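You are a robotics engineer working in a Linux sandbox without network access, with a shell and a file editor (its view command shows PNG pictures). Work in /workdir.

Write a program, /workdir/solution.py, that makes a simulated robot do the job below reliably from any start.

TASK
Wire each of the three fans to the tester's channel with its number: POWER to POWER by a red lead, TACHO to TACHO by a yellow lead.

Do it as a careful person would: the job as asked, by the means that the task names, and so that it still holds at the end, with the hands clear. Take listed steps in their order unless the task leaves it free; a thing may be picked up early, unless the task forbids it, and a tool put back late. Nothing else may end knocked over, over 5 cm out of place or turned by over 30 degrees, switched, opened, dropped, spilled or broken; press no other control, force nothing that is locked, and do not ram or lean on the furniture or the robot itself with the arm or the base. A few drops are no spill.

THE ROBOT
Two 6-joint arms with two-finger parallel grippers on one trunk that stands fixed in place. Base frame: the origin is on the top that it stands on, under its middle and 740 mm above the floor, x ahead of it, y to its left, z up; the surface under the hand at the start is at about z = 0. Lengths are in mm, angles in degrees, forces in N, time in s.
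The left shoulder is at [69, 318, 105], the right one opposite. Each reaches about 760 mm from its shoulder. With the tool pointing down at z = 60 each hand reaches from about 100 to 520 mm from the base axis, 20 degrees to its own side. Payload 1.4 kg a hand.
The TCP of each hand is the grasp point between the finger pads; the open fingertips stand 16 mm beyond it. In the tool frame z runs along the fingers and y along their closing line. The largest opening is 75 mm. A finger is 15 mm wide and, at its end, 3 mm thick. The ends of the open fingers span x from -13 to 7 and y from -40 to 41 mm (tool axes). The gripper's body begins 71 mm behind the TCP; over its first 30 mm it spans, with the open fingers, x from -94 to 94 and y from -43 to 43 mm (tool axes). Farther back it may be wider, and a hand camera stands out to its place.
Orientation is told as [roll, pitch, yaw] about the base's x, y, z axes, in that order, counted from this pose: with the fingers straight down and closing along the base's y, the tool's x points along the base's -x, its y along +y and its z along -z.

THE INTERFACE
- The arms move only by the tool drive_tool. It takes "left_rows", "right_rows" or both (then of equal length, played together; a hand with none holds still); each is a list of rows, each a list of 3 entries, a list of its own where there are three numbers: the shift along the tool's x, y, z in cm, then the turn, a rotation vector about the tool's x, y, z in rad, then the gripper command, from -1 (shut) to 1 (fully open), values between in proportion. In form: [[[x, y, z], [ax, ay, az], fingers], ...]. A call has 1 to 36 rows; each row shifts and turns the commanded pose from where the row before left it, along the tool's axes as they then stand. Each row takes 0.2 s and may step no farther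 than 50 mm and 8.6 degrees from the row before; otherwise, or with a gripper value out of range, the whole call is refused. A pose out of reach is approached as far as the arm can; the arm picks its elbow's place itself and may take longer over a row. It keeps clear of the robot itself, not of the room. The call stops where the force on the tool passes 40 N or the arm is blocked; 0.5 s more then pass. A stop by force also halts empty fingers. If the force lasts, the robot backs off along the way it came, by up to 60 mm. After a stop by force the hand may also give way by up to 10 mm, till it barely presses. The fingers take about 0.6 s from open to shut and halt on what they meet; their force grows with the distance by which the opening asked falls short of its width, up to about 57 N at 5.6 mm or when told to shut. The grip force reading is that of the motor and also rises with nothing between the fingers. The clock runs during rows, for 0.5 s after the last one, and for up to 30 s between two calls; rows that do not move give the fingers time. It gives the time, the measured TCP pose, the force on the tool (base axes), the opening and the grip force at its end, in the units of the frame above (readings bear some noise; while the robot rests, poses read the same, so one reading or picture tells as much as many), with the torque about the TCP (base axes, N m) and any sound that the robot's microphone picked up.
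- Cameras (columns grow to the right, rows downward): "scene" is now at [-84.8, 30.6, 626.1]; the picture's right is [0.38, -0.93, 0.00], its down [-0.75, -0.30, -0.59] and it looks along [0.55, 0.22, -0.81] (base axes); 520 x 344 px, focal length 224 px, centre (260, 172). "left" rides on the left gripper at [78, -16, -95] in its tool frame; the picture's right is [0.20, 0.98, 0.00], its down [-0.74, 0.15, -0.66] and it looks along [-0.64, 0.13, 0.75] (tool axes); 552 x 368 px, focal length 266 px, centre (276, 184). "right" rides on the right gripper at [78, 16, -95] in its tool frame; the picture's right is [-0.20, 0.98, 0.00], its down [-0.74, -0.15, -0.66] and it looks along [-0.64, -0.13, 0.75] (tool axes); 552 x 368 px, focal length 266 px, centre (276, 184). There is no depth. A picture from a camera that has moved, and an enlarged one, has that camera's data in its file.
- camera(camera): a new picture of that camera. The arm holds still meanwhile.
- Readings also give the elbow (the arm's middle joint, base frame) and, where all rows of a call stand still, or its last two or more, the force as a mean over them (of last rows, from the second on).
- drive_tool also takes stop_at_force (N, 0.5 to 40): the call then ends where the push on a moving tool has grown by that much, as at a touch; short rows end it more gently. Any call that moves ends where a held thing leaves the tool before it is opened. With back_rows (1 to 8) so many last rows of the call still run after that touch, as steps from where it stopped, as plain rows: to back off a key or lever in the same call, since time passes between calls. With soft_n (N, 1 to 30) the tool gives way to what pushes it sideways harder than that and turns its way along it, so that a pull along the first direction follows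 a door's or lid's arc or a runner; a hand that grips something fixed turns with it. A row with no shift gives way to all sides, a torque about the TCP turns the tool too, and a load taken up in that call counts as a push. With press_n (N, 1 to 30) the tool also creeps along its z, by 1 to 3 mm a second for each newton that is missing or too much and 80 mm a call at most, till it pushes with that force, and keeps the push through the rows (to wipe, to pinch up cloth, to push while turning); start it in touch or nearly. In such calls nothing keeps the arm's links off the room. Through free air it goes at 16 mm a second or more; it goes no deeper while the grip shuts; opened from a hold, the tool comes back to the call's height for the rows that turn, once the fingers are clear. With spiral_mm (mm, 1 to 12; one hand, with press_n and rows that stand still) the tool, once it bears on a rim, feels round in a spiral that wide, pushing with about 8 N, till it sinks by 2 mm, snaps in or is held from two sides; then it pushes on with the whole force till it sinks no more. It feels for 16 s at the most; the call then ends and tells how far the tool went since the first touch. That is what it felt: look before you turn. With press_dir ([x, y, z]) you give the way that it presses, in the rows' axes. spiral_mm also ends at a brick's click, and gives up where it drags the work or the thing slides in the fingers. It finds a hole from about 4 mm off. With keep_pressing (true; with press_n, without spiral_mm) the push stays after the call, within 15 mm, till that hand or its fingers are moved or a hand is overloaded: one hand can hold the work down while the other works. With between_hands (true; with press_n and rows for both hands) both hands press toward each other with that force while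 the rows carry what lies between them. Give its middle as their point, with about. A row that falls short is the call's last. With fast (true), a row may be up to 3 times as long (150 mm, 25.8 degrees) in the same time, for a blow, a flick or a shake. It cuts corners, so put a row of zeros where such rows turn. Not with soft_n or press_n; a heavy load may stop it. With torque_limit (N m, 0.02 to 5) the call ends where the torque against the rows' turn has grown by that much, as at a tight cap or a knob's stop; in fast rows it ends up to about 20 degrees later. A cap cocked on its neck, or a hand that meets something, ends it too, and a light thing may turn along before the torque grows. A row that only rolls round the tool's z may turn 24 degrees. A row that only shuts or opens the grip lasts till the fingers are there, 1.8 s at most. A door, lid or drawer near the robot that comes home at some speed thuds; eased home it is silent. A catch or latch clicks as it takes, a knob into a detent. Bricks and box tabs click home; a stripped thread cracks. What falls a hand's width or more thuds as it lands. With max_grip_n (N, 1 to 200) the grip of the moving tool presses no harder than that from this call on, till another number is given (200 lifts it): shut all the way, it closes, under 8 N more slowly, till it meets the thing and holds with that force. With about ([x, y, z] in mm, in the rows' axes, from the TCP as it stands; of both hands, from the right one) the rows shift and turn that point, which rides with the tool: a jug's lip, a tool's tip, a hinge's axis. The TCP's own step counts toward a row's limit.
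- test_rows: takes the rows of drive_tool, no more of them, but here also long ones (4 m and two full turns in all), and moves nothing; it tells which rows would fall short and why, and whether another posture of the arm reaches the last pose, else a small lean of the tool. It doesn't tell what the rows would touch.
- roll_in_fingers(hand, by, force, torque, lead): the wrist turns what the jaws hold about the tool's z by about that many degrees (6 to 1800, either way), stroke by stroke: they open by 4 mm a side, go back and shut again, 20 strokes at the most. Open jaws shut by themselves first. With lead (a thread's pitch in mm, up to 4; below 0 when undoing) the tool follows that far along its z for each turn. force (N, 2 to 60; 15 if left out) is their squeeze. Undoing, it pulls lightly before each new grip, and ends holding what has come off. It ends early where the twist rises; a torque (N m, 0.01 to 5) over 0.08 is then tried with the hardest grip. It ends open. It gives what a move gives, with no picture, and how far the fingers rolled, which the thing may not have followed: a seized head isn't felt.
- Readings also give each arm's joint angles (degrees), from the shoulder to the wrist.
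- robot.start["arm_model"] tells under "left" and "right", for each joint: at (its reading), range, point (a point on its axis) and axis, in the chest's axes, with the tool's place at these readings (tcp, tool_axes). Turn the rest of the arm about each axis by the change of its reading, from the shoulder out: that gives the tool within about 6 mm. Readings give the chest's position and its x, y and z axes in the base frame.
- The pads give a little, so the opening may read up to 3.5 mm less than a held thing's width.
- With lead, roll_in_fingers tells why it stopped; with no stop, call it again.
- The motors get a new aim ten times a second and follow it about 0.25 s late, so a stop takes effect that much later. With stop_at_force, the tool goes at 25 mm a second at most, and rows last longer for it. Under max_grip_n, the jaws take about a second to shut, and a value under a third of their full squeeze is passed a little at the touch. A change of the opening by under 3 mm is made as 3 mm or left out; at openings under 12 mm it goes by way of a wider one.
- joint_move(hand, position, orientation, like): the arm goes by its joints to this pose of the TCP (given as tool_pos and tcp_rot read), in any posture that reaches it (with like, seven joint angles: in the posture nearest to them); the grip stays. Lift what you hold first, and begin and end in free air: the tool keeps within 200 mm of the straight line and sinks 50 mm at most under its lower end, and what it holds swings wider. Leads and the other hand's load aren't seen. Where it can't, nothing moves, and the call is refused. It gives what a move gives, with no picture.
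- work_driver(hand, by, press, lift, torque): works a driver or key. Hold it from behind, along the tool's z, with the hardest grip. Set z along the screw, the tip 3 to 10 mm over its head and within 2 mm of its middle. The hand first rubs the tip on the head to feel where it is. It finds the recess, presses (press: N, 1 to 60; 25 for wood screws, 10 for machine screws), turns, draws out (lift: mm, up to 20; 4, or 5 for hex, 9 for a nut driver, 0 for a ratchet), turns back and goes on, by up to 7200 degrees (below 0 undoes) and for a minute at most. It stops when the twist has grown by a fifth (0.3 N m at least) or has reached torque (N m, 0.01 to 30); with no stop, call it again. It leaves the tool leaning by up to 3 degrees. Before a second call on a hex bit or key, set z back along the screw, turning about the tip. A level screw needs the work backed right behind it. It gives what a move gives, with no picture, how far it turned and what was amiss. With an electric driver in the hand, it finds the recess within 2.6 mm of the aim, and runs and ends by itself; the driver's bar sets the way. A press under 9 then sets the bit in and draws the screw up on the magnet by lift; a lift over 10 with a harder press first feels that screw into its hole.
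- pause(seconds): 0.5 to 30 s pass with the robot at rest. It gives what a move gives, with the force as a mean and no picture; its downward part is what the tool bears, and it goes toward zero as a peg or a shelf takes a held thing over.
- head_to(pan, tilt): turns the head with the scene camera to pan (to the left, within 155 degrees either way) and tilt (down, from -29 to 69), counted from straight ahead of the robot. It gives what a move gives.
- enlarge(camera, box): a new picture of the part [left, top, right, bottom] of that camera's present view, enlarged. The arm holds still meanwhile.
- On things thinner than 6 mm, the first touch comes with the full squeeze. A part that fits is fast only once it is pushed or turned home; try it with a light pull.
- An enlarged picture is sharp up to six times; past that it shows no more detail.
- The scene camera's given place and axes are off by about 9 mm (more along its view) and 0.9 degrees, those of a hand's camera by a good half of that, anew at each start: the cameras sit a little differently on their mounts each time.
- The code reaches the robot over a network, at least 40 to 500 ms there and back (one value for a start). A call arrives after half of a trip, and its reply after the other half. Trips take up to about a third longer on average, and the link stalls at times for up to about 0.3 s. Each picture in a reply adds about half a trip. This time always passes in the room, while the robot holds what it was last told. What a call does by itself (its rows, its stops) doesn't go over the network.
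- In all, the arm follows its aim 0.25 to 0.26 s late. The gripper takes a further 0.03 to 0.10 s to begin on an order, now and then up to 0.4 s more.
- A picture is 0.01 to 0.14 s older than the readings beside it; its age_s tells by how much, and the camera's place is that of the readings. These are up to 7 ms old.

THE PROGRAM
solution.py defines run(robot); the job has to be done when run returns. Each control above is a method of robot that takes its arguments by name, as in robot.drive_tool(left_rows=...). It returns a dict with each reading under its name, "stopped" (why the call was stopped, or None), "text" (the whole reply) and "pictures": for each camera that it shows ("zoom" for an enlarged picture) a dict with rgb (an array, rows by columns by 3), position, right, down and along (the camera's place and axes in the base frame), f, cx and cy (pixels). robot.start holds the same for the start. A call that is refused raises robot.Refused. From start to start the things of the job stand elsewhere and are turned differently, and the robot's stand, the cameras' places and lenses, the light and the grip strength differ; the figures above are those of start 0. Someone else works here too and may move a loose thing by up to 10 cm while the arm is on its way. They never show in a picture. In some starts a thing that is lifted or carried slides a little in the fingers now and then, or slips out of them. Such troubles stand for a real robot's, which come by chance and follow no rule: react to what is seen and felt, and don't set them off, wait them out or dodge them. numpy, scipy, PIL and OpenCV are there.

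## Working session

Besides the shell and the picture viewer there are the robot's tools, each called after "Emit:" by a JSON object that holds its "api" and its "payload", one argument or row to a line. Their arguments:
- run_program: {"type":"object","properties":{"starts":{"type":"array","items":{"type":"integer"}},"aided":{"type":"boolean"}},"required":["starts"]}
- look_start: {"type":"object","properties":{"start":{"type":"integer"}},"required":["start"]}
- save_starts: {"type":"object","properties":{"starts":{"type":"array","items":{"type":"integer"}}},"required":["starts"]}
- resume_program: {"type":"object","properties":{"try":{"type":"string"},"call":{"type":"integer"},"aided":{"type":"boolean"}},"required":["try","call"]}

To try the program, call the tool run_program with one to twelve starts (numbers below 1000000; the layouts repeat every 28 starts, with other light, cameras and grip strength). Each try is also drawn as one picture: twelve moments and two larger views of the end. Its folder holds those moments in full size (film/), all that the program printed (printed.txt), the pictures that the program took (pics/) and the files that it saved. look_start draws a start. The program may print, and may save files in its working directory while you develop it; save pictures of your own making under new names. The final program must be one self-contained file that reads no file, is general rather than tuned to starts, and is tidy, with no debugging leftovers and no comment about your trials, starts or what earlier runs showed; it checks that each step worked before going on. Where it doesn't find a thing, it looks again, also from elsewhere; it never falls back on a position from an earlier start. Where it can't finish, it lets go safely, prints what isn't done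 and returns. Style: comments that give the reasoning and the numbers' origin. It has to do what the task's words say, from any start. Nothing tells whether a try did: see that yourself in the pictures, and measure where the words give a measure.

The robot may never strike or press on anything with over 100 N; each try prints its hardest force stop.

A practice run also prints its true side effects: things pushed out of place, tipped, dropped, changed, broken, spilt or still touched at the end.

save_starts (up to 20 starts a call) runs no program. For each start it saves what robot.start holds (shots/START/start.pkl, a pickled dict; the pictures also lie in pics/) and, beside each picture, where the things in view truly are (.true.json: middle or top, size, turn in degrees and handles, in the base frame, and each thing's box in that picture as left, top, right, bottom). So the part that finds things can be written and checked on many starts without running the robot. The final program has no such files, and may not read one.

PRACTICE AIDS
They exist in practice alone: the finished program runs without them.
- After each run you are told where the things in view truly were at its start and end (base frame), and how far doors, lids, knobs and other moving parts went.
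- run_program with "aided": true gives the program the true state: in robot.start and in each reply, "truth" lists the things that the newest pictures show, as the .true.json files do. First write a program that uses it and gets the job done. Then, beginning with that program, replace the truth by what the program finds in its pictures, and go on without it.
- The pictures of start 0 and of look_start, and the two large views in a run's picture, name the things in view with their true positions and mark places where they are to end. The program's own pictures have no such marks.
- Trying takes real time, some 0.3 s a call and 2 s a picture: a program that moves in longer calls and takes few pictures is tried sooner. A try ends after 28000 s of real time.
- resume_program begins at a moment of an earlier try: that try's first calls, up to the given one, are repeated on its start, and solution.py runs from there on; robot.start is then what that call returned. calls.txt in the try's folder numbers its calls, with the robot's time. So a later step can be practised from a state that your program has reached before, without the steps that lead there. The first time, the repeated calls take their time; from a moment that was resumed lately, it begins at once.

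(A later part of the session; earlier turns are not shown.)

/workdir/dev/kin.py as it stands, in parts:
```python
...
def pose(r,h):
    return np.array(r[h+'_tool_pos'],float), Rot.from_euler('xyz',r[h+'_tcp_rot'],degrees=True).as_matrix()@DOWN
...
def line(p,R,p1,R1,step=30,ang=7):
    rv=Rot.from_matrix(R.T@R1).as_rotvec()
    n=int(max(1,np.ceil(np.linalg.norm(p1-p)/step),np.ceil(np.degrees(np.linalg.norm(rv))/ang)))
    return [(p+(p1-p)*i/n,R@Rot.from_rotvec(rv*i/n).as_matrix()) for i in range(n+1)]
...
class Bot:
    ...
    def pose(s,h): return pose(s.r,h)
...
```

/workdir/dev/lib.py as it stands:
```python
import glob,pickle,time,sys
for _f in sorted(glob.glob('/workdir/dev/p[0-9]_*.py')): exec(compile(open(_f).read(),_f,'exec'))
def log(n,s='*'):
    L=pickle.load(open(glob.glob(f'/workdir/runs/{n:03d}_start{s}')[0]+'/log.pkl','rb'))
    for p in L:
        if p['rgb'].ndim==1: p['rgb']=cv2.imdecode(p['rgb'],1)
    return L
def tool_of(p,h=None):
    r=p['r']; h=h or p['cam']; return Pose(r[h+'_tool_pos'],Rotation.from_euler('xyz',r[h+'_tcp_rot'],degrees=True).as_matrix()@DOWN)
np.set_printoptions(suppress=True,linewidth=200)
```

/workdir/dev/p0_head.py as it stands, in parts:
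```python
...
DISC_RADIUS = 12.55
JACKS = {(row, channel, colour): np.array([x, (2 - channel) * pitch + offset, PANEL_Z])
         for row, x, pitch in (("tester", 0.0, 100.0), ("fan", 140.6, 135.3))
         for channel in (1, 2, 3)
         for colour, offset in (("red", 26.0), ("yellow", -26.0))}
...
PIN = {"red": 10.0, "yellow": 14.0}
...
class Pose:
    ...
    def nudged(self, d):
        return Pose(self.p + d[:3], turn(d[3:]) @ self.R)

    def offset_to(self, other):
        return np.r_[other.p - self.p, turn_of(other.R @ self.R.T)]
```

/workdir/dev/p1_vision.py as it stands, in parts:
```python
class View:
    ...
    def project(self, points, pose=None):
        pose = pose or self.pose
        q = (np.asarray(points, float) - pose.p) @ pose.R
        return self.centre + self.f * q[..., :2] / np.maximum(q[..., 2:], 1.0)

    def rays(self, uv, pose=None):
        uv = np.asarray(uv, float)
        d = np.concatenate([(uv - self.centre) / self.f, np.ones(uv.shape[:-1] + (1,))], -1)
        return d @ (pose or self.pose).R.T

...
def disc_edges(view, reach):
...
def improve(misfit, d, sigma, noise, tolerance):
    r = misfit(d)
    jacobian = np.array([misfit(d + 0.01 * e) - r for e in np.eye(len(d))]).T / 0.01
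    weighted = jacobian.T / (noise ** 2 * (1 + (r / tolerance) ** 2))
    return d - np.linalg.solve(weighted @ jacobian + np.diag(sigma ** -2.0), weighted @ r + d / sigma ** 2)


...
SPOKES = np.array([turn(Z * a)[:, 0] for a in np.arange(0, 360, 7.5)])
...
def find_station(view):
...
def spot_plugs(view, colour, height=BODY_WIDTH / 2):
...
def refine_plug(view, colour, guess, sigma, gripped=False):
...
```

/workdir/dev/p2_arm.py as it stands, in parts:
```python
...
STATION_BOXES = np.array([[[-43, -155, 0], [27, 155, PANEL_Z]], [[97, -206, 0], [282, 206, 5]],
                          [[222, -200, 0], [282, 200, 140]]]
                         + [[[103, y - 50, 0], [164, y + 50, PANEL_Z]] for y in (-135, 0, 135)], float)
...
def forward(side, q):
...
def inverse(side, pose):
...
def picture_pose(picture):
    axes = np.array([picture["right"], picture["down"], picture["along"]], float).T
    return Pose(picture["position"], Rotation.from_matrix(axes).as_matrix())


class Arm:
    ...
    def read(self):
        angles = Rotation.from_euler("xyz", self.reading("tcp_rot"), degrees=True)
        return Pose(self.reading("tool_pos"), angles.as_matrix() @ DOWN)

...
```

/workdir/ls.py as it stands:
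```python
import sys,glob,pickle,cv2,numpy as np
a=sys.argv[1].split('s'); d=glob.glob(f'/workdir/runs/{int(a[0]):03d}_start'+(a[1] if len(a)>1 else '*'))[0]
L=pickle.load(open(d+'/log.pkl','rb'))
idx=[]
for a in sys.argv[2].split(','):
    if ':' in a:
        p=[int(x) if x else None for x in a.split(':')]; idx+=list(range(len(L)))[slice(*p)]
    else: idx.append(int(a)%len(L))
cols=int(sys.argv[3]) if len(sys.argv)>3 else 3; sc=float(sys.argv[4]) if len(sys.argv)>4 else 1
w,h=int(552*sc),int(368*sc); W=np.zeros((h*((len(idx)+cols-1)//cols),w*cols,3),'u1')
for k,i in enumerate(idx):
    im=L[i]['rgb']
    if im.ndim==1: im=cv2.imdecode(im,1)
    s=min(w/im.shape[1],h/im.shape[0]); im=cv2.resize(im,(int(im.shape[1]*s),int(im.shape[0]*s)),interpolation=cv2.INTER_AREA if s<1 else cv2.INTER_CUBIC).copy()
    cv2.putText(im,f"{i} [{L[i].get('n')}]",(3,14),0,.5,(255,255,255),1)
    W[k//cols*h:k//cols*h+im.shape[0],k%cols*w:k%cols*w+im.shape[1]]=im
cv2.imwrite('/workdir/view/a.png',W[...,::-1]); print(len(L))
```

Emit:
{"api": "run_program", "payload": {
  "starts": [0,3,8,11,14,17],
  "aided": true
}}

```text
start 0: the program ran to its end; ended at 45 s after 26 calls; force stops 0; side effects: none; picture: runs/015_start0/film.png
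truly, at the start (base frame, mm): red test lead middle [261.0, 489.0, 3.0]; red plug middle [183.0, 420.0, 7.0], turned -115.0 degrees; red plug middle [223.0, 393.0, 7.0], turned -114.0 degrees; red test lead middle [355.0, -164.0, 3.0]; red plug middle [345.0, -62.0, 7.0], turned -94.0 degrees; red plug middle [393.0, -68.0, 7.0], turned -81.0 degrees; red test lead middle [441.0, 520.0, 4.0]; red plug middle [475.0, 422.0, 7.0], turned -154.0 degrees; red plug middle [517.0, 450.0, 7.0], turned -96.0 degrees; yellow test lead middle [178.0, -107.0, 3.0]; yellow plug middle [184.0, -2.0, 7.0], turned -105.0 degrees; yellow plug middle [230.0, -16.0, 7.0], turned -113.0 degrees; yellow test lead middle [424.0, 562.0, 4.0]; yellow plug middle [364.0, 476.0, 7.0], turned -108.0 degrees; yellow plug middle [412.0, 455.0, 7.0], turned -38.0 degrees; yellow test lead middle [468.0, -138.0, 3.0]
truly, at the end (base frame, mm): red test lead middle [261.0, 489.0, 3.0]; red plug middle [223.0, 393.0, 7.0], turned -114.0 degrees; red test lead middle [355.0, -164.0, 3.0]; red plug middle [345.0, -62.0, 7.0], turned -94.0 degrees; red plug middle [393.0, -68.0, 7.0], turned -81.0 degrees; red test lead middle [441.0, 520.0, 4.0]; red plug middle [517.0, 450.0, 7.0], turned -96.0 degrees; yellow test lead middle [178.0, -107.0, 3.0]; yellow plug middle [184.0, -2.0, 7.0], turned -105.0 degrees; yellow plug middle [230.0, -16.0, 7.0], turned -113.0 degrees; yellow plug middle [364.0, 476.0, 7.0], turned -108.0 degrees; yellow plug middle [412.0, 455.0, 7.0], turned -38.0 degrees; yellow test lead middle [468.0, -138.0, 3.0]; yellow plug middle [477.0, -33.0, 7.0], turned 72.0 degrees; yellow plug middle [523.0, -48.0, 7.0], turned -115.0 degrees
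[array([-7.7, -3.5,  5. ]), array([ 1.9,  3.4, -0.5])]
sta 554 [17.7  1.6] sur 235 [4. 1.] sur 48 [0. 0.] sur 150 [4.7 0.8] sur 287 [1.8 0.2] jac 377 [0.6 0.8] jac 192 [1.6 0.3] jac 283 [2.2 0.5] jac 488 [3.2 0.7]
[-0.3 -0.3  0.4 -0.9  1.4  0.5 16.8  1.3 -0.4]

start 3: the program ran to its end; ended at 41 s after 26 calls; force stops 0; side effects: none; picture: runs/015_start3/film.png
truly, at the start (base frame, mm): red test lead middle [216.0, 22.0, 3.0]; red plug middle [198.0, -80.0, 7.0], turned -76.0 degrees; red plug middle [246.0, -77.0, 7.0], turned -76.0 degrees; red test lead middle [371.0, -676.0, 3.0]; red plug middle [373.0, -573.0, 7.0], turned -101.0 degrees; red plug middle [420.0, -585.0, 7.0], turned -88.0 degrees; red test lead middle [587.0, -13.0, 3.0]; yellow test lead middle [237.0, -688.0, 3.0]; yellow plug middle [225.0, -584.0, 7.0], turned -95.0 degrees; yellow plug middle [273.0, -590.0, 7.0], turned -103.0 degrees; yellow test lead middle [377.0, -16.0, 3.0]; yellow plug middle [301.0, -89.0, 7.0], turned -117.0 degrees; yellow plug middle [341.0, -115.0, 7.0], turned -133.0 degrees; yellow test lead middle [505.0, -668.0, 3.0]; yellow plug middle [463.0, -571.0, 7.0], turned -78.0 degrees; yellow plug middle [510.0, -563.0, 7.0], turned -86.0 degrees
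truly, at the end (base frame, mm): red test lead middle [216.0, 22.0, 3.0]; red plug middle [198.0, -80.0, 7.0], turned -76.0 degrees; red plug middle [246.0, -77.0, 7.0], turned -76.0 degrees; red test lead middle [371.0, -676.0, 3.0]; red plug middle [373.0, -573.0, 7.0], turned -101.0 degrees; red plug middle [420.0, -585.0, 7.0], turned -88.0 degrees; red test lead middle [587.0, -13.0, 3.0]; red plug middle [573.0, -116.0, 7.0], turned -74.0 degrees; yellow test lead middle [237.0, -688.0, 3.0]; yellow plug middle [225.0, -584.0, 7.0], turned -95.0 degrees; yellow plug middle [273.0, -590.0, 7.0], turned -103.0 degrees; yellow test lead middle [377.0, -16.0, 3.0]; yellow plug middle [301.0, -89.0, 7.0], turned -117.0 degrees; yellow plug middle [341.0, -115.0, 7.0], turned -133.0 degrees; yellow test lead middle [505.0, -668.0, 3.0]; yellow plug middle [463.0, -571.0, 7.0], turned -78.0 degrees
[array([ 8.1,  1. , -6.7]), array([-4.1,  5.6,  8.5])]
sta 480 [25.8  3.5] sur 192 [13.5  2.2] sur 359 [2.6 0.4] sur 161 [2.6 1.1] sur 48 [0. 0.] jac 449 [4.9 1.1] jac 265 [3.1 0.7] jac 192 [3.8 0.4] jac 344 [2.9 1.2]
[  0.6  -0.2   1.3   2.7   2.4  -1.4 -27.   -9.9   0.3]

start 8: the program ran to its end; ended at 42 s after 28 calls; force stops 0; side effects: none; picture: runs/015_start8/film.png
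truly, at the start (base frame, mm): red test lead middle [91.0, 84.0, 4.0]; red plug middle [112.0, -21.0, 7.0], turned -168.0 degrees; red plug middle [151.0, 4.0, 7.0], turned -106.0 degrees; red test lead middle [577.0, -378.0, 3.0]; red plug middle [488.0, -326.0, 7.0], turned -40.0 degrees; red plug middle [521.0, -291.0, 7.0], turned 45.0 degrees; red test lead middle [184.0, 164.0, 3.0]; red plug middle [273.0, 111.0, 7.0], turned -7.0 degrees; red plug middle [287.0, 157.0, 7.0], turned -6.0 degrees; yellow test lead middle [526.0, -496.0, 3.0]; yellow plug middle [452.0, -422.0, 7.0], turned -56.0 degrees; yellow test lead middle [152.0, 58.0, 3.0]; yellow plug middle [241.0, 1.0, 7.0], turned -23.0 degrees; yellow plug middle [257.0, 47.0, 7.0], turned -25.0 degrees; yellow test lead middle [745.0, -421.0, 3.0]; yellow plug middle [680.0, -338.0, 7.0], turned -64.0 degrees
truly, at the end (base frame, mm): red test lead middle [91.0, 84.0, 4.0]; red plug middle [112.0, -21.0, 7.0], turned -168.0 degrees; red plug middle [151.0, 4.0, 7.0], turned -106.0 degrees; red test lead middle [577.0, -378.0, 3.0]; red plug middle [488.0, -326.0, 7.0], turned -40.0 degrees; red plug middle [521.0, -291.0, 7.0], turned 45.0 degrees; red test lead middle [184.0, 164.0, 3.0]; red plug middle [273.0, 111.0, 7.0], turned -7.0 degrees; red plug middle [287.0, 157.0, 7.0], turned -6.0 degrees; yellow test lead middle [526.0, -496.0, 3.0]; yellow plug middle [452.0, -422.0, 7.0], turned -56.0 degrees; yellow plug middle [493.0, -397.0, 7.0], turned -64.0 degrees; yellow test lead middle [152.0, 58.0, 3.0]; yellow plug middle [241.0, 1.0, 7.0], turned -23.0 degrees; yellow plug middle [257.0, 47.0, 7.0], turned -25.0 degrees; yellow test lead middle [745.0, -421.0, 3.0]
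[array([-1.9, -4.3,  1.2]), array([ 4.2,  0.9, -0.3])]
sta 519 [11.4  6. ] sur 192 [3.8 1.5] sur 347 [3.5 0.5] sur 170 [3.2 0.7] sur 134 [4.2 0.8] jac 478 [3.7 0.5] jac 288 [1.9 0.3] jac 165 [9.9 1.7] jac 238 [24.   5.6]
[ -0.4  -0.1  -2.8   2.1  -0.8  -5.1 -12.2   2.6  -0.2]

start 11: the program ran to its end; ended at 39 s after 26 calls; force stops 0; side effects: none; picture: runs/015_start11/film.png
truly, at the start (base frame, mm): red test lead middle [251.0, 535.0, 3.0]; red plug middle [179.0, 461.0, 7.0], turned -110.0 degrees; red plug middle [221.0, 437.0, 7.0], turned -109.0 degrees; red test lead middle [394.0, -171.0, 3.0]; red plug middle [361.0, -73.0, 7.0], turned -81.0 degrees; red plug middle [409.0, -69.0, 7.0], turned -68.0 degrees; red test lead middle [471.0, 562.0, 3.0]; red plug middle [436.0, 465.0, 7.0], turned -86.0 degrees; red plug middle [484.0, 460.0, 7.0], turned -85.0 degrees; yellow test lead middle [169.0, -101.0, 3.0]; yellow plug middle [205.0, -2.0, 7.0], turned -122.0 degrees; yellow plug middle [245.0, -29.0, 7.0], turned -129.0 degrees; yellow test lead middle [337.0, 521.0, 3.0]; yellow plug middle [291.0, 426.0, 7.0], turned -97.0 degrees; yellow plug middle [337.0, 415.0, 7.0], turned -112.0 degrees; yellow test lead middle [474.0, -139.0, 3.0]
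truly, at the end (base frame, mm): red test lead middle [251.0, 535.0, 3.0]; red plug middle [179.0, 461.0, 7.0], turned -110.0 degrees; red plug middle [221.0, 437.0, 7.0], turned -109.0 degrees; red test lead middle [394.0, -171.0, 3.0]; red plug middle [361.0, -73.0, 7.0], turned -81.0 degrees; red plug middle [409.0, -69.0, 7.0], turned -68.0 degrees; red test lead middle [471.0, 562.0, 3.0]; red plug middle [436.0, 465.0, 7.0], turned -86.0 degrees; red plug middle [484.0, 460.0, 7.0], turned -85.0 degrees; yellow test lead middle [169.0, -101.0, 3.0]; yellow plug middle [205.0, -2.0, 7.0], turned -122.0 degrees; yellow plug middle [245.0, -29.0, 7.0], turned -129.0 degrees; yellow test lead middle [337.0, 521.0, 3.0]; yellow plug middle [291.0, 426.0, 7.0], turned -97.0 degrees; yellow plug middle [337.0, 415.0, 7.0], turned -112.0 degrees; yellow test lead middle [474.0, -139.0, 3.0]
[array([-1.5,  0.5,  2.1]), array([-2. , -5.3,  2.9])]
sta 512 [2.2 6.4] sur 190 [2.1 0.9] sur 165 [6.8 0.5] sur 144 [4.1 0.4] sur 338 [1.5 0.4] jac 380 [3.8 0.3] jac 192 [1.3 0.1] jac 272 [2.  0.7] jac 458 [4.  0.3]
[ -0.4   0.3   1.2   4.8   0.6  -2.2 -22.7  -1.2   1. ]

start 14: the program ran to its end; ended at 43 s after 26 calls; force stops 0; side effects: none; picture: runs/015_start14/film.png
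truly, at the start (base frame, mm): red test lead middle [168.0, 17.0, 3.0]; red plug middle [160.0, -86.0, 7.0], turned -70.0 degrees; red plug middle [208.0, -78.0, 7.0], turned -70.0 degrees; red test lead middle [305.0, -661.0, 4.0]; red plug middle [343.0, -573.0, 8.0], turned -134.0 degrees; red plug middle [375.0, -582.0, 7.0], turned 52.0 degrees; red test lead middle [561.0, 21.0, 3.0]; red plug middle [557.0, -83.0, 7.0], turned -69.0 degrees; red plug middle [604.0, -73.0, 7.0], turned -68.0 degrees; yellow test lead middle [246.0, -586.0, 5.0]; yellow plug middle [174.0, -508.0, 7.0], turned -135.0 degrees; yellow plug middle [217.0, -487.0, 7.0], turned -157.0 degrees; yellow test lead middle [304.0, 53.0, 3.0]; yellow plug middle [327.0, -51.0, 7.0], turned -59.0 degrees; yellow plug middle [370.0, -30.0, 7.0], turned -74.0 degrees; yellow test lead middle [446.0, -677.0, 3.0]
truly, at the end (base frame, mm): red test lead middle [168.0, 17.0, 3.0]; red plug middle [160.0, -86.0, 7.0], turned -70.0 degrees; red plug middle [208.0, -78.0, 7.0], turned -70.0 degrees; red test lead middle [305.0, -661.0, 4.0]; red plug middle [343.0, -573.0, 8.0], turned -134.0 degrees; red plug middle [375.0, -582.0, 7.0], turned 52.0 degrees; red test lead middle [561.0, 21.0, 3.0]; red plug middle [557.0, -83.0, 7.0], turned -69.0 degrees; red plug middle [604.0, -73.0, 7.0], turned -68.0 degrees; yellow test lead middle [246.0, -586.0, 5.0]; yellow plug middle [174.0, -508.0, 7.0], turned -135.0 degrees; yellow plug middle [217.0, -487.0, 7.0], turned -157.0 degrees; yellow test lead middle [304.0, 53.0, 3.0]; yellow plug middle [327.0, -51.0, 7.0], turned -59.0 degrees; yellow plug middle [370.0, -30.0, 7.0], turned -74.0 degrees; yellow test lead middle [446.0, -677.0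, 3.0]
[array([ 4.1,  4. , -1.7]), array([ 1.6, -0.8, -6.7])]
sta 477 [12.7  5.5] sur 153 [5.2 0.6] sur 162 [1.1 0.8] sur 112 [4.2 1.2] sur 48 [0. 0.] jac 479 [7.6 1.5] jac 287 [2.3 0.8] jac 192 [3.1 0.5] jac 382 [4.  1.2]
[-1.3 -0.2  0.7  2.  -2.3  2.1  1.3 12.5  0. ]

start 17: the program ran to its end; ended at 42 s after 28 calls; force stops 0; side effects: none; picture: runs/015_start17/film.png
truly, at the start (base frame, mm): red test lead middle [131.0, 41.0, 3.0]; red plug middle [171.0, -54.0, 7.0], turned -43.0 degrees; red plug middle [210.0, -26.0, 7.0], turned -43.0 degrees; red test lead middle [623.0, -424.0, 3.0]; red plug middle [545.0, -357.0, 7.0], turned -50.0 degrees; red plug middle [584.0, -328.0, 7.0], turned -37.0 degrees; red test lead middle [250.0, 213.0, 3.0]; red plug middle [302.0, 123.0, 7.0], turned -37.0 degrees; red plug middle [337.0, 156.0, 7.0], turned -36.0 degrees; yellow test lead middle [465.0, -557.0, 3.0]; yellow plug middle [410.0, -468.0, 7.0], turned -70.0 degrees; yellow plug middle [456.0, -453.0, 7.0], turned -77.0 degrees; yellow test lead middle [191.0, 111.0, 3.0]; yellow plug middle [238.0, 16.0, 7.0], turned -45.0 degrees; yellow plug middle [275.0, 47.0, 7.0], turned -60.0 degrees; yellow test lead middle [723.0, -354.0, 3.0]
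truly, at the end (base frame, mm): red test lead middle [131.0, 41.0, 3.0]; red plug middle [171.0, -54.0, 7.0], turned -43.0 degrees; red plug middle [210.0, -26.0, 7.0], turned -43.0 degrees; red test lead middle [623.0, -424.0, 3.0]; red plug middle [545.0, -357.0, 7.0], turned -50.0 degrees; red plug middle [584.0, -328.0, 7.0], turned -37.0 degrees; red test lead middle [250.0, 213.0, 3.0]; red plug middle [302.0, 123.0, 7.0], turned -37.0 degrees; red plug middle [337.0, 156.0, 7.0], turned -36.0 degrees; yellow test lead middle [465.0, -557.0, 3.0]; yellow plug middle [410.0, -468.0, 7.0], turned -70.0 degrees; yellow plug middle [456.0, -453.0, 7.0], turned -77.0 degrees; yellow test lead middle [191.0, 111.0, 3.0]; yellow plug middle [238.0, 16.0, 7.0], turned -45.0 degrees; yellow plug middle [275.0, 47.0, 7.0], turned -60.0 degrees; yellow test lead middle [723.0, -354.0, 3.0]
[array([ 6.7,  0.2, -1.5]), array([-0.4, -5.3,  1.2])]
sta 465 [4.5 4.9] sur 192 [1.5 0.2] sur 190 [2.  0.3] sur 253 [4.3 0.4] sur 110 [3.3 0.6] jac 470 [2.8 0.6] jac 288 [1.4 0.5] jac 167 [2.8 0.3] jac 333 [2.8 0.7]
[ 1.  -0.2  0.3  0.9  0.9 -2.9 -7.4  0.2 -0.7]
```

```bash
cd /workdir; python ls.py 15s8 0:20 4 0.7
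```

```text
14
```

View /workdir/view/a.png

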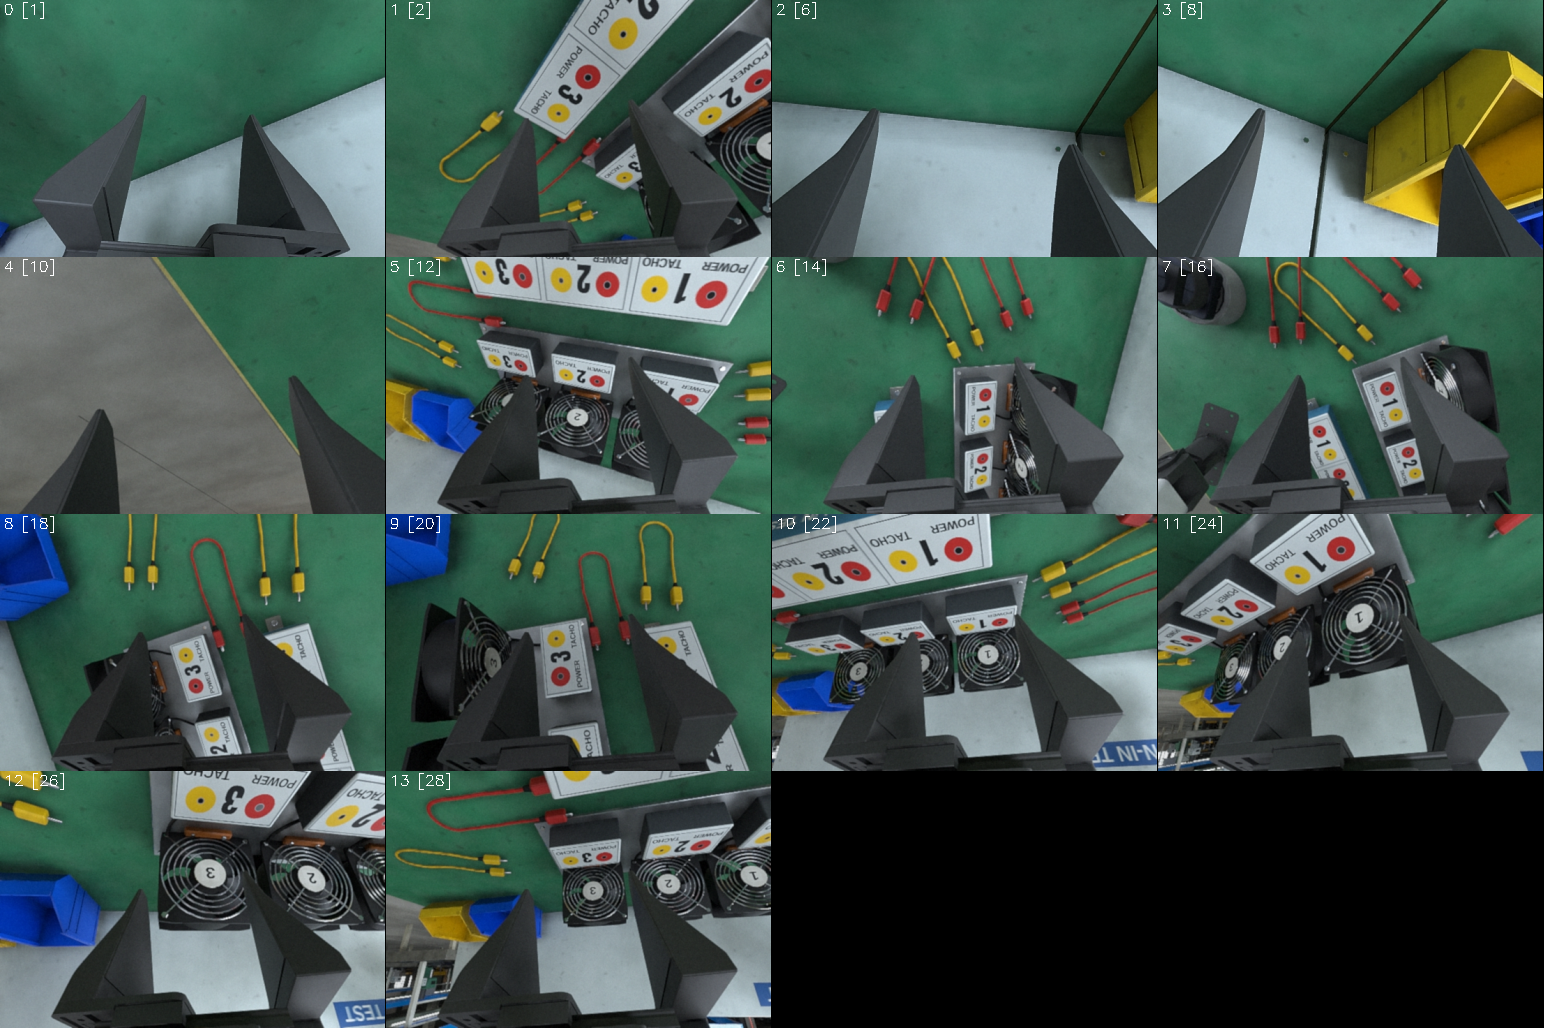

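```bash
cd /workdir/dev; cat > t9.py <<'E'
exec(open('lib.py').read())
ims=[]
for s,i in ((8,12),(8,13),(3,5),(3,6)):
    L=log(15,s); p=L[i]; v=View(p,Pose(*p['pose']))
    im=cv2.resize(p['rgb'],None,fx=1.5,fy=1.5,interpolation=cv2.INTER_CUBIC)
    for j in JACKS.values():
        cv2.polylines(im,[((v.project(j+SPOKES*DISC_RADIUS)+.5)*1.5*16-8).astype(np.int32)],True,(0,255,255),1,cv2.LINE_AA,4)
    ims.append(im)
    print(s,i,p['r'].get('right_joint angles'), Pose(*p['here']).p.round(1))
cv2.imwrite('/workdir/view/a.png',np.vstack([np.hstack(ims[:2]),np.hstack(ims[2:])])[...,::-1])
print(L[6]['truth'][:3])
E
python t9.py
```

```text
8 12 [3.2, 51.0, 0.0, 26.7, 81.9, 69.1, -54.2] [ 150.8 -170.2  129.2]
8 13 [-6.4, 8.5, 0.0, 92.1, 58.8, 70.8, -44.3] [  11.3 -130.3  157.3]
3 5 [4.4, -5.3, 0.0, 105.3, 63.2, 49.8, 88.0] [ 69.6 171.1 205.3]
3 6 [11.0, 6.2, 0.0, 83.9, 76.8, 57.8, 60.2] [ 70.8 182.7 222.8]
[{'name': 'red test lead', 'centre': [216.0, 22.0, 3.0], 'corners': [[197.0, -58.0, 7.0], [245.0, -55.0, 7.0], [231.0, 83.0, 2.0], [196.0, 84.0, 2.0]], 'top_z': 7.0}, {'name': 'red plug', 'centre': [198.0, -80.0, 7.0], 'size': [14.0, 14.0, 48.0], 'yaw': -76.0, 'tilt': 90, 'foot_top_z': [0.0, 14.0]}, {'name': 'red plug', 'centre': [246.0, -77.0, 7.0], 'size': [14.0, 14.0, 48.0], 'yaw': -76.0, 'tilt': 90, 'foot_top_z': [0.0, 14.0]}]
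```

View /workdir/view/a.png

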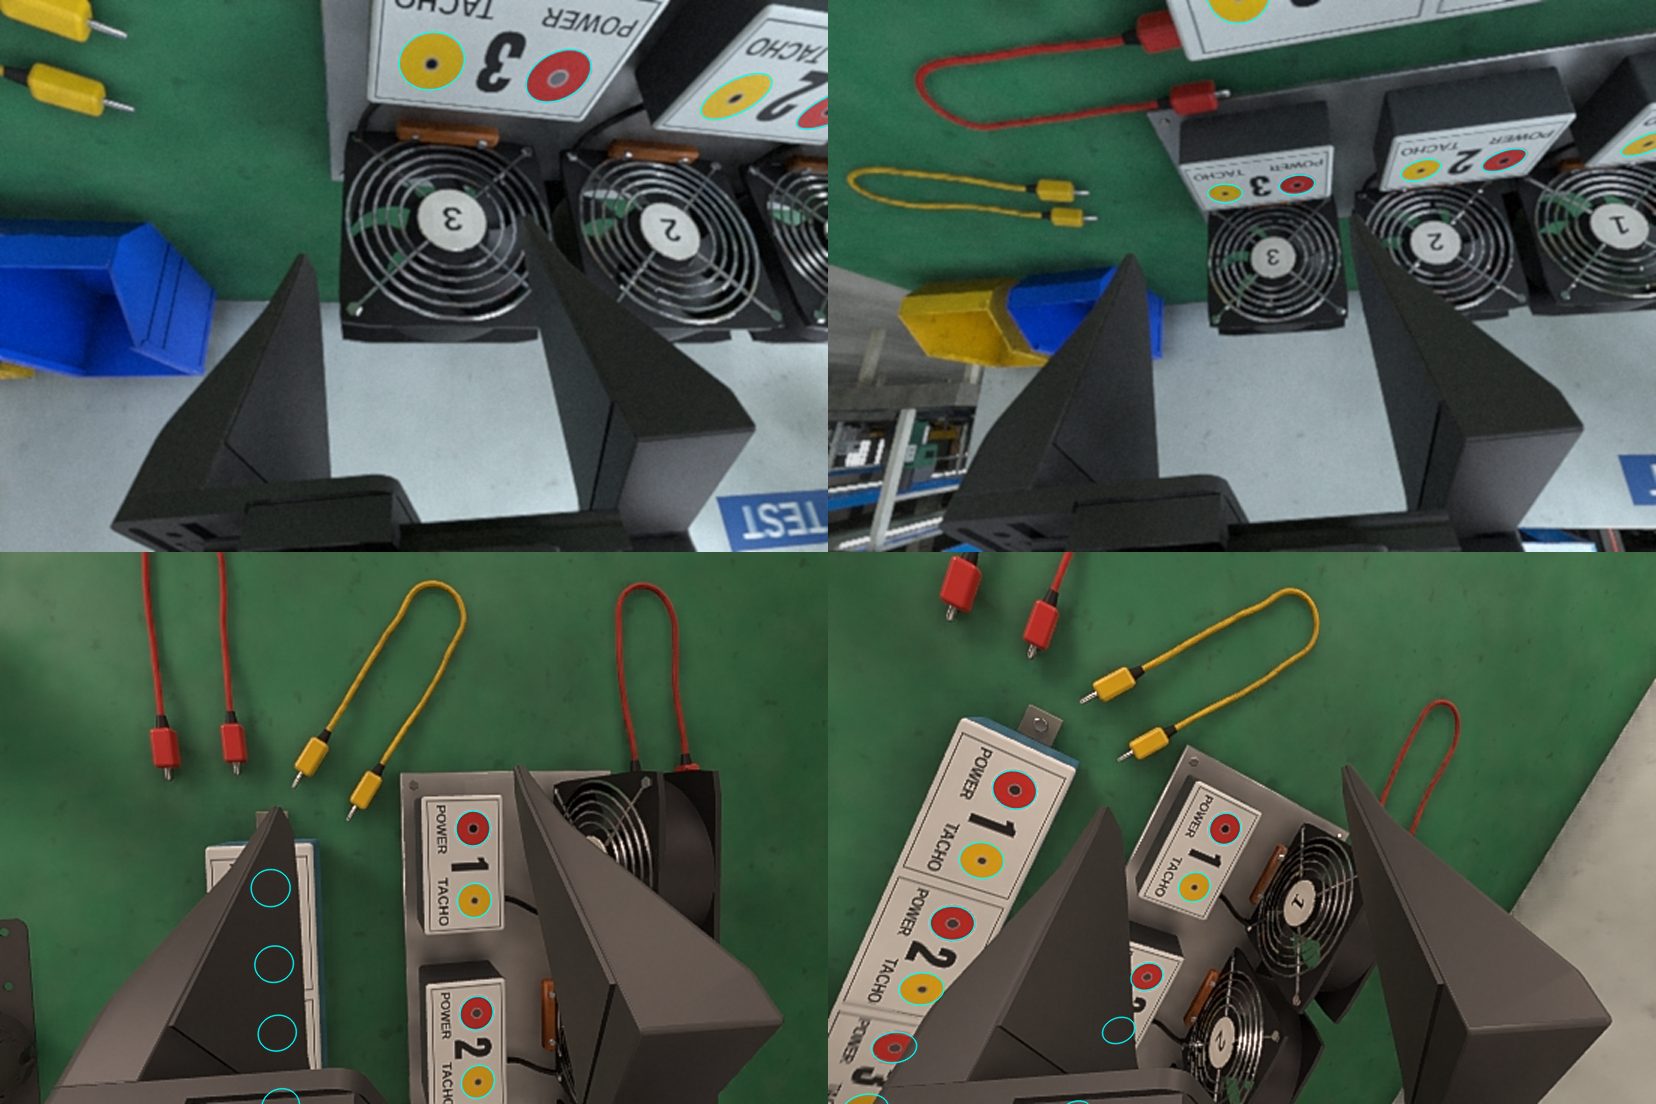

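```bash
cd /workdir/dev; cat > t10.py <<'E'
exec(open('lib.py').read())
res={}
for s in (0,3,8,11,14,17):
    L=[p for p in log(15,s) if 'tag' in p and p['rim']>=60]; side=L[0]['cam']
    p0=pickle.load(open(f'/workdir/shots/{s}/start.pkl','rb'))['pictures']['scene']; _,ST=find_station(View(p0,picture_pose(p0)))
    S=[(inverse(side,tool_of(p)),Pose(*p['here'])) for p in L]
    def place(q,e): return ST.nudged(np.array([e[6],e[7],0,0,0,e[8]])).inverse()@forward(side,q+e[:6])[0]
    for name,last,fade in (('exact',30,None),('equal',1,None),('fade100',1,100),('fade200',1,200),('x2',2,150)):
        e=np.zeros(9); out=[]
        for k in range(1,len(S)):
            noise=np.tile([4.]*3+[1.]*3,(k,1)); noise[-1]/=last
            for _ in range(2): e=improve(lambda e:(np.array([P.offset_to(place(q,e)) for q,P in S[:k]])/noise).ravel(),e,np.array([2.]*6+[12,12,1.5]),1.,1e3)
            pred=place(S[k][0],e)
            if fade:
                trim=place(S[k-1][0],e).offset_to(S[k-1][1]); d=pred.offset_to(S[k-1][1])*[1,1,1,4,4,4]
                pred=pred.nudged(trim*np.exp(-(d@d)/fade**2))
            out.append(np.linalg.norm(pred.offset_to(S[k][1]).reshape(2,3),axis=1))
        res.setdefault(name,[]).extend(out)
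for n,r in res.items(): r=np.array(r); print(n,np.median(r,0).round(1),np.sqrt((r**2).mean(0)).round(1),r.max(0).round(1))
E
python t10.py
cat > t11.py <<'E'
exec(open('lib.py').read())
ims=[];T=0
for s in (0,3,8,11,14,17):
  for p in log(15,s):
    if p.get('tag')!='survey': continue
    v=View(p,Pose(*p['pose']))
    im=p['rgb'].copy()
    t=time.time()
    for c in PIN:
        for sc,P in spot_plugs(v,c):
            R,q=refine_plug(v,c,P,[8,8,.5,.5,.5,15])
            a,b=v.project(R([[0,0,-28],[0,0,12]])).round().astype(int)
            cv2.arrowedLine(im,tuple(map(int,a)),tuple(map(int,b)),(0,255,255),1,cv2.LINE_AA,tipLength=.2)
            cv2.putText(im,f'{sc:.2f}/{q:.1f}',(int(b[0])-20,int(b[1])+12),0,.33,(255,0,255),1)
    T+=time.time()-t
    ims.append(im)
print(T/len(ims))
for k in range(2):
  cv2.imwrite(f'/workdir/view/{"ab"[k]}.png',np.vstack([np.hstack(ims[12*k+i:12*k+i+3]) for i in range(0,12,3)])[...,::-1])
E
python t11.py
```

```text
exact [3.2 0.6] [5.5 1.2] [24.   5.6]
equal [2.7 0.8] [5.5 1.1] [22.9  4. ]
fade100 [2.8 0.8] [5.6 1.1] [23.3  4. ]
fade200 [2.6 0.7] [5.8 1.1] [26.5  4.7]
x2 [2.9 0.7] [5.5 1.1] [24.7  4.8]
0.1459165414174398
```

View /workdir/view/a.png

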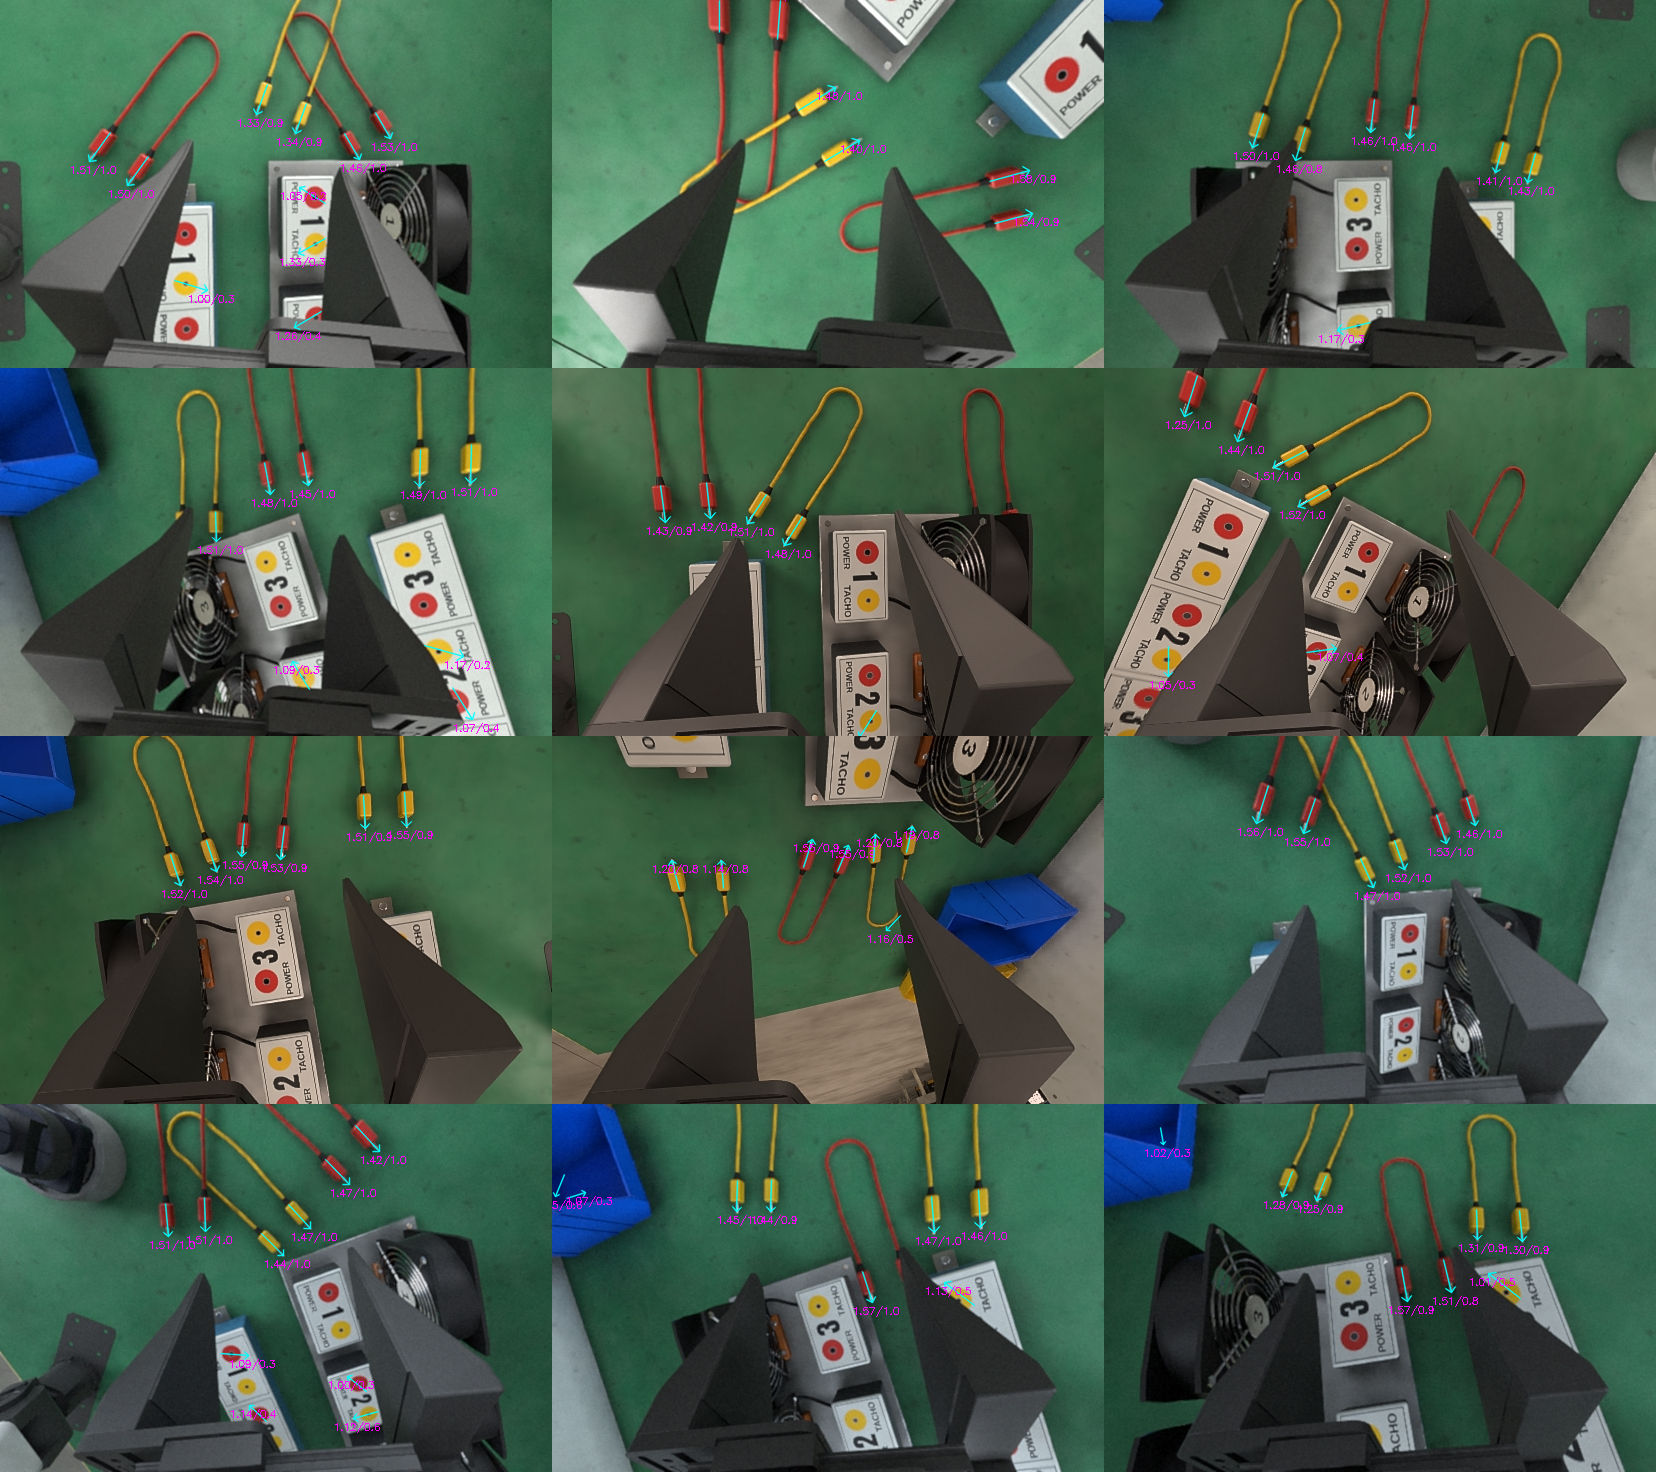

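```bash
cd /workdir/dev; cat >> lib.py <<'E'
def draw_boxes(im,v,k=1.0,col=(0,255,255)):
    for lo,hi in STATION_BOXES:
        c=np.array([[lo[0],lo[1],hi[2]],[hi[0],lo[1],hi[2]],[hi[0],hi[1],hi[2]],[lo[0],hi[1],hi[2]]])
        pts=np.vstack([np.linspace(a,b,30) for a,b in zip(c,np.roll(c,-1,0))])
        ok=(pts-v.pose.p)@v.pose.R[:,2]>20
        uv=(v.project(pts)+.5)*k-.5
        for i in range(len(uv)-1):
            if ok[i] and ok[i+1]: cv2.line(im,tuple(map(int,uv[i]*16)),tuple(map(int,uv[i+1]*16)),col,1,cv2.LINE_AA,4)
    for j in JACKS.values():
        if (j-v.pose.p)@v.pose.R[:,2]>20: cv2.polylines(im,[(((v.project(j+SPOKES*DISC_RADIUS)+.5)*k-.5)*16).astype(np.int32)],True,col,1,cv2.LINE_AA,4)
E
cat > t9.py <<'E'
exec(open('lib.py').read())
ims=[]
L=log(15,8); 
for i in (12,13):
    p=L[i]; v=View(p,Pose(*p['pose']))
    im=cv2.resize(p['rgb'],None,fx=1.5,fy=1.5,interpolation=cv2.INTER_CUBIC)
    draw_boxes(im,v,1.5); ims.append(im)
    print(v.pose.p.round(1), tool_of(p).p, inverse('right',tool_of(p)).round(1), p['f'])
    uv,c=disc_edges(v,1.0); print({tuple(k):int((c==k).all(1).sum()) for k in np.unique(c,axis=0)})
cv2.imwrite('/workdir/view/a.png',np.hstack(ims)[...,::-1])
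E
python t9.py
```

```text
[  34.8 -190.1  179.4] [ 569.7 -245.4  145.8] [  3.2  51.2  26.3  82.2 -20.9 -54.2] 266.3
{(np.float64(140.6), np.float64(-161.3), np.float64(45.0)): 48, (np.float64(140.6), np.float64(-109.30000000000001), np.float64(45.0)): 48, (np.float64(140.6), np.float64(-26.0), np.float64(45.0)): 48, (np.float64(140.6), np.float64(26.0), np.float64(45.0)): 21}
[-107.1 -110.7  201.4] [ 426.9 -315.4  143.1] [ -6.4   8.6  92.   58.9 -19.2 -44.3] 266.3
{(np.float64(0.0), np.float64(-126.0), np.float64(45.0)): 20, (np.float64(140.6), np.float64(-161.3), np.float64(45.0)): 48, (np.float64(140.6), np.float64(-109.30000000000001), np.float64(45.0)): 48, (np.float64(140.6), np.float64(-26.0), np.float64(45.0)): 48, (np.float64(140.6), np.float64(26.0), np.float64(45.0)): 48, (np.float64(140.6), np.float64(109.30000000000001), np.float64(45.0)): 27}
```

View /workdir/view/a.png

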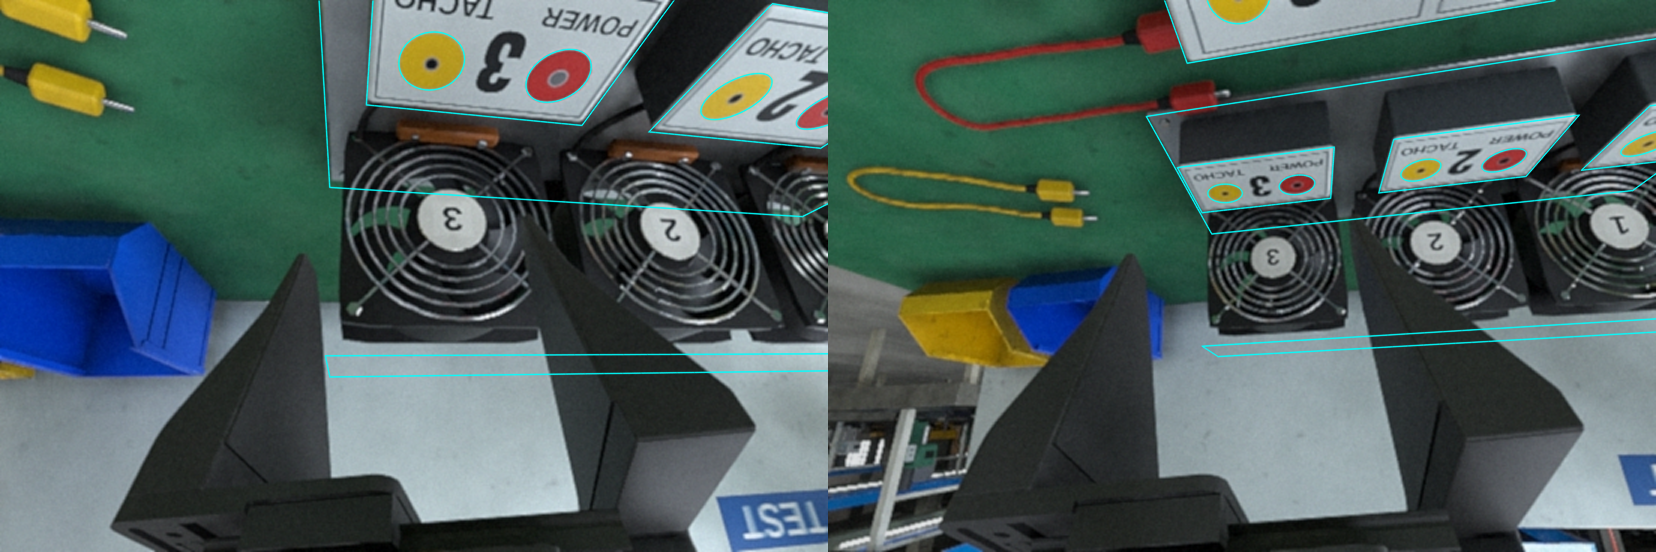

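```bash
cd /workdir/dev; cat > t12.py <<'E'
exec(open('lib.py').read())
for s in (0,3,8,11,14,17):
    L=[p for p in log(15,s) if 'tag' in p and p['rim']>=200]
    data=[]
    for p in L:
        v=View(p,Pose(*p['pose'])); uv,c=disc_edges(v,1.0); data.append((v,uv,c))
    def res(x,free):
        g=np.zeros(8); g[free]=x[:len(free)]; out=[]
        for k,(v,uv,c) in enumerate(data):
            P=v.pose.nudged(x[len(free)+6*k:][:6]); fan=(c[:,0]>50)[:,None]
            cc=c+fan*np.c_[g[0]+g[2]*c[:,1]/100,g[1]+g[3]*np.round(c[:,1]/135),np.full(len(c),g[6])]
            u=(uv-v.centre)/v.f*(1+g[4]/100); u=u*(1+g[5]/100*(u**2).sum(1,keepdims=True))*v.f+v.centre
            d=v.rays(u,P); q=P.p+d*((cc[:,2]-P.p[2])/d[:,2])[:,None]
            px=np.linalg.norm(c-v.pose.p,axis=1)/v.f
            out.append((np.linalg.norm(q-cc,axis=1)-DISC_RADIUS+.4*px)/px)
        return np.concatenate(out)
    for free in ([],[0,1,2,3],[4,5],[0,1,2,3,4,5,6]):
        r=least_squares(res,np.zeros(len(free)+6*len(data)),args=(free,),loss='soft_l1',f_scale=.3)
        print(s,len(L),free,r.x[:len(free)].round(2),round(r.cost,1))
E
python t12.py
```

```text
0 6 [] [] 47.6
0 6 [0, 1, 2, 3] [-0.16 -0.07 -0.08 -0.16] 46.7
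0 6 [4, 5] [0.19 0.11] 47.1
0 6 [0, 1, 2, 3, 4, 5, 6] [-0.25 -0.06 -0.09 -0.12  0.2   0.06  0.33] 46.4
3 5 [] [] 48.5
3 5 [0, 1, 2, 3] [-1.02  0.13 -0.13 -0.56] 37.4
3 5 [4, 5] [ 0.16 -0.03] 48.3
3 5 [0, 1, 2, 3, 4, 5, 6] [-0.94  0.12 -0.08 -0.56  0.02 -0.25 -0.79] 35.5
8 5 [] [] 30.1
8 5 [0, 1, 2, 3] [-0.12 -0.1   0.07 -0.09] 29.6
8 5 [4, 5] [0.13 0.13] 29.9
8 5 [0, 1, 2, 3, 4, 5, 6] [-0.34  0.    0.06 -0.09  0.28  0.06  0.46] 29.3
11 5 [] [] 36.6
11 5 [0, 1, 2, 3] [-0.26 -0.02  0.02 -0.21] 35.7
11 5 [4, 5] [0.2  0.09] 36.2
11 5 [0, 1, 2, 3, 4, 5, 6] [-0.57 -0.01 -0.   -0.24  0.31 -0.05  0.95] 34.4
14 4 [] [] 38.6
14 4 [0, 1, 2, 3] [-1.21  0.   -0.07 -0.62] 29.5
14 4 [4, 5] [0.17 0.03] 38.5
14 4 [0, 1, 2, 3, 4, 5, 6] [-0.95  0.03 -0.01 -0.54  0.01 -0.19 -1.25] 27.0
17 5 [] [] 31.0
17 5 [0, 1, 2, 3] [-0.42 -0.02 -0.05 -0.24] 29.7
17 5 [4, 5] [0.14 0.08] 30.8
17 5 [0, 1, 2, 3, 4, 5, 6] [-0.91  0.2  -0.04 -0.23  0.6  -0.05  0.72] 29.0
```

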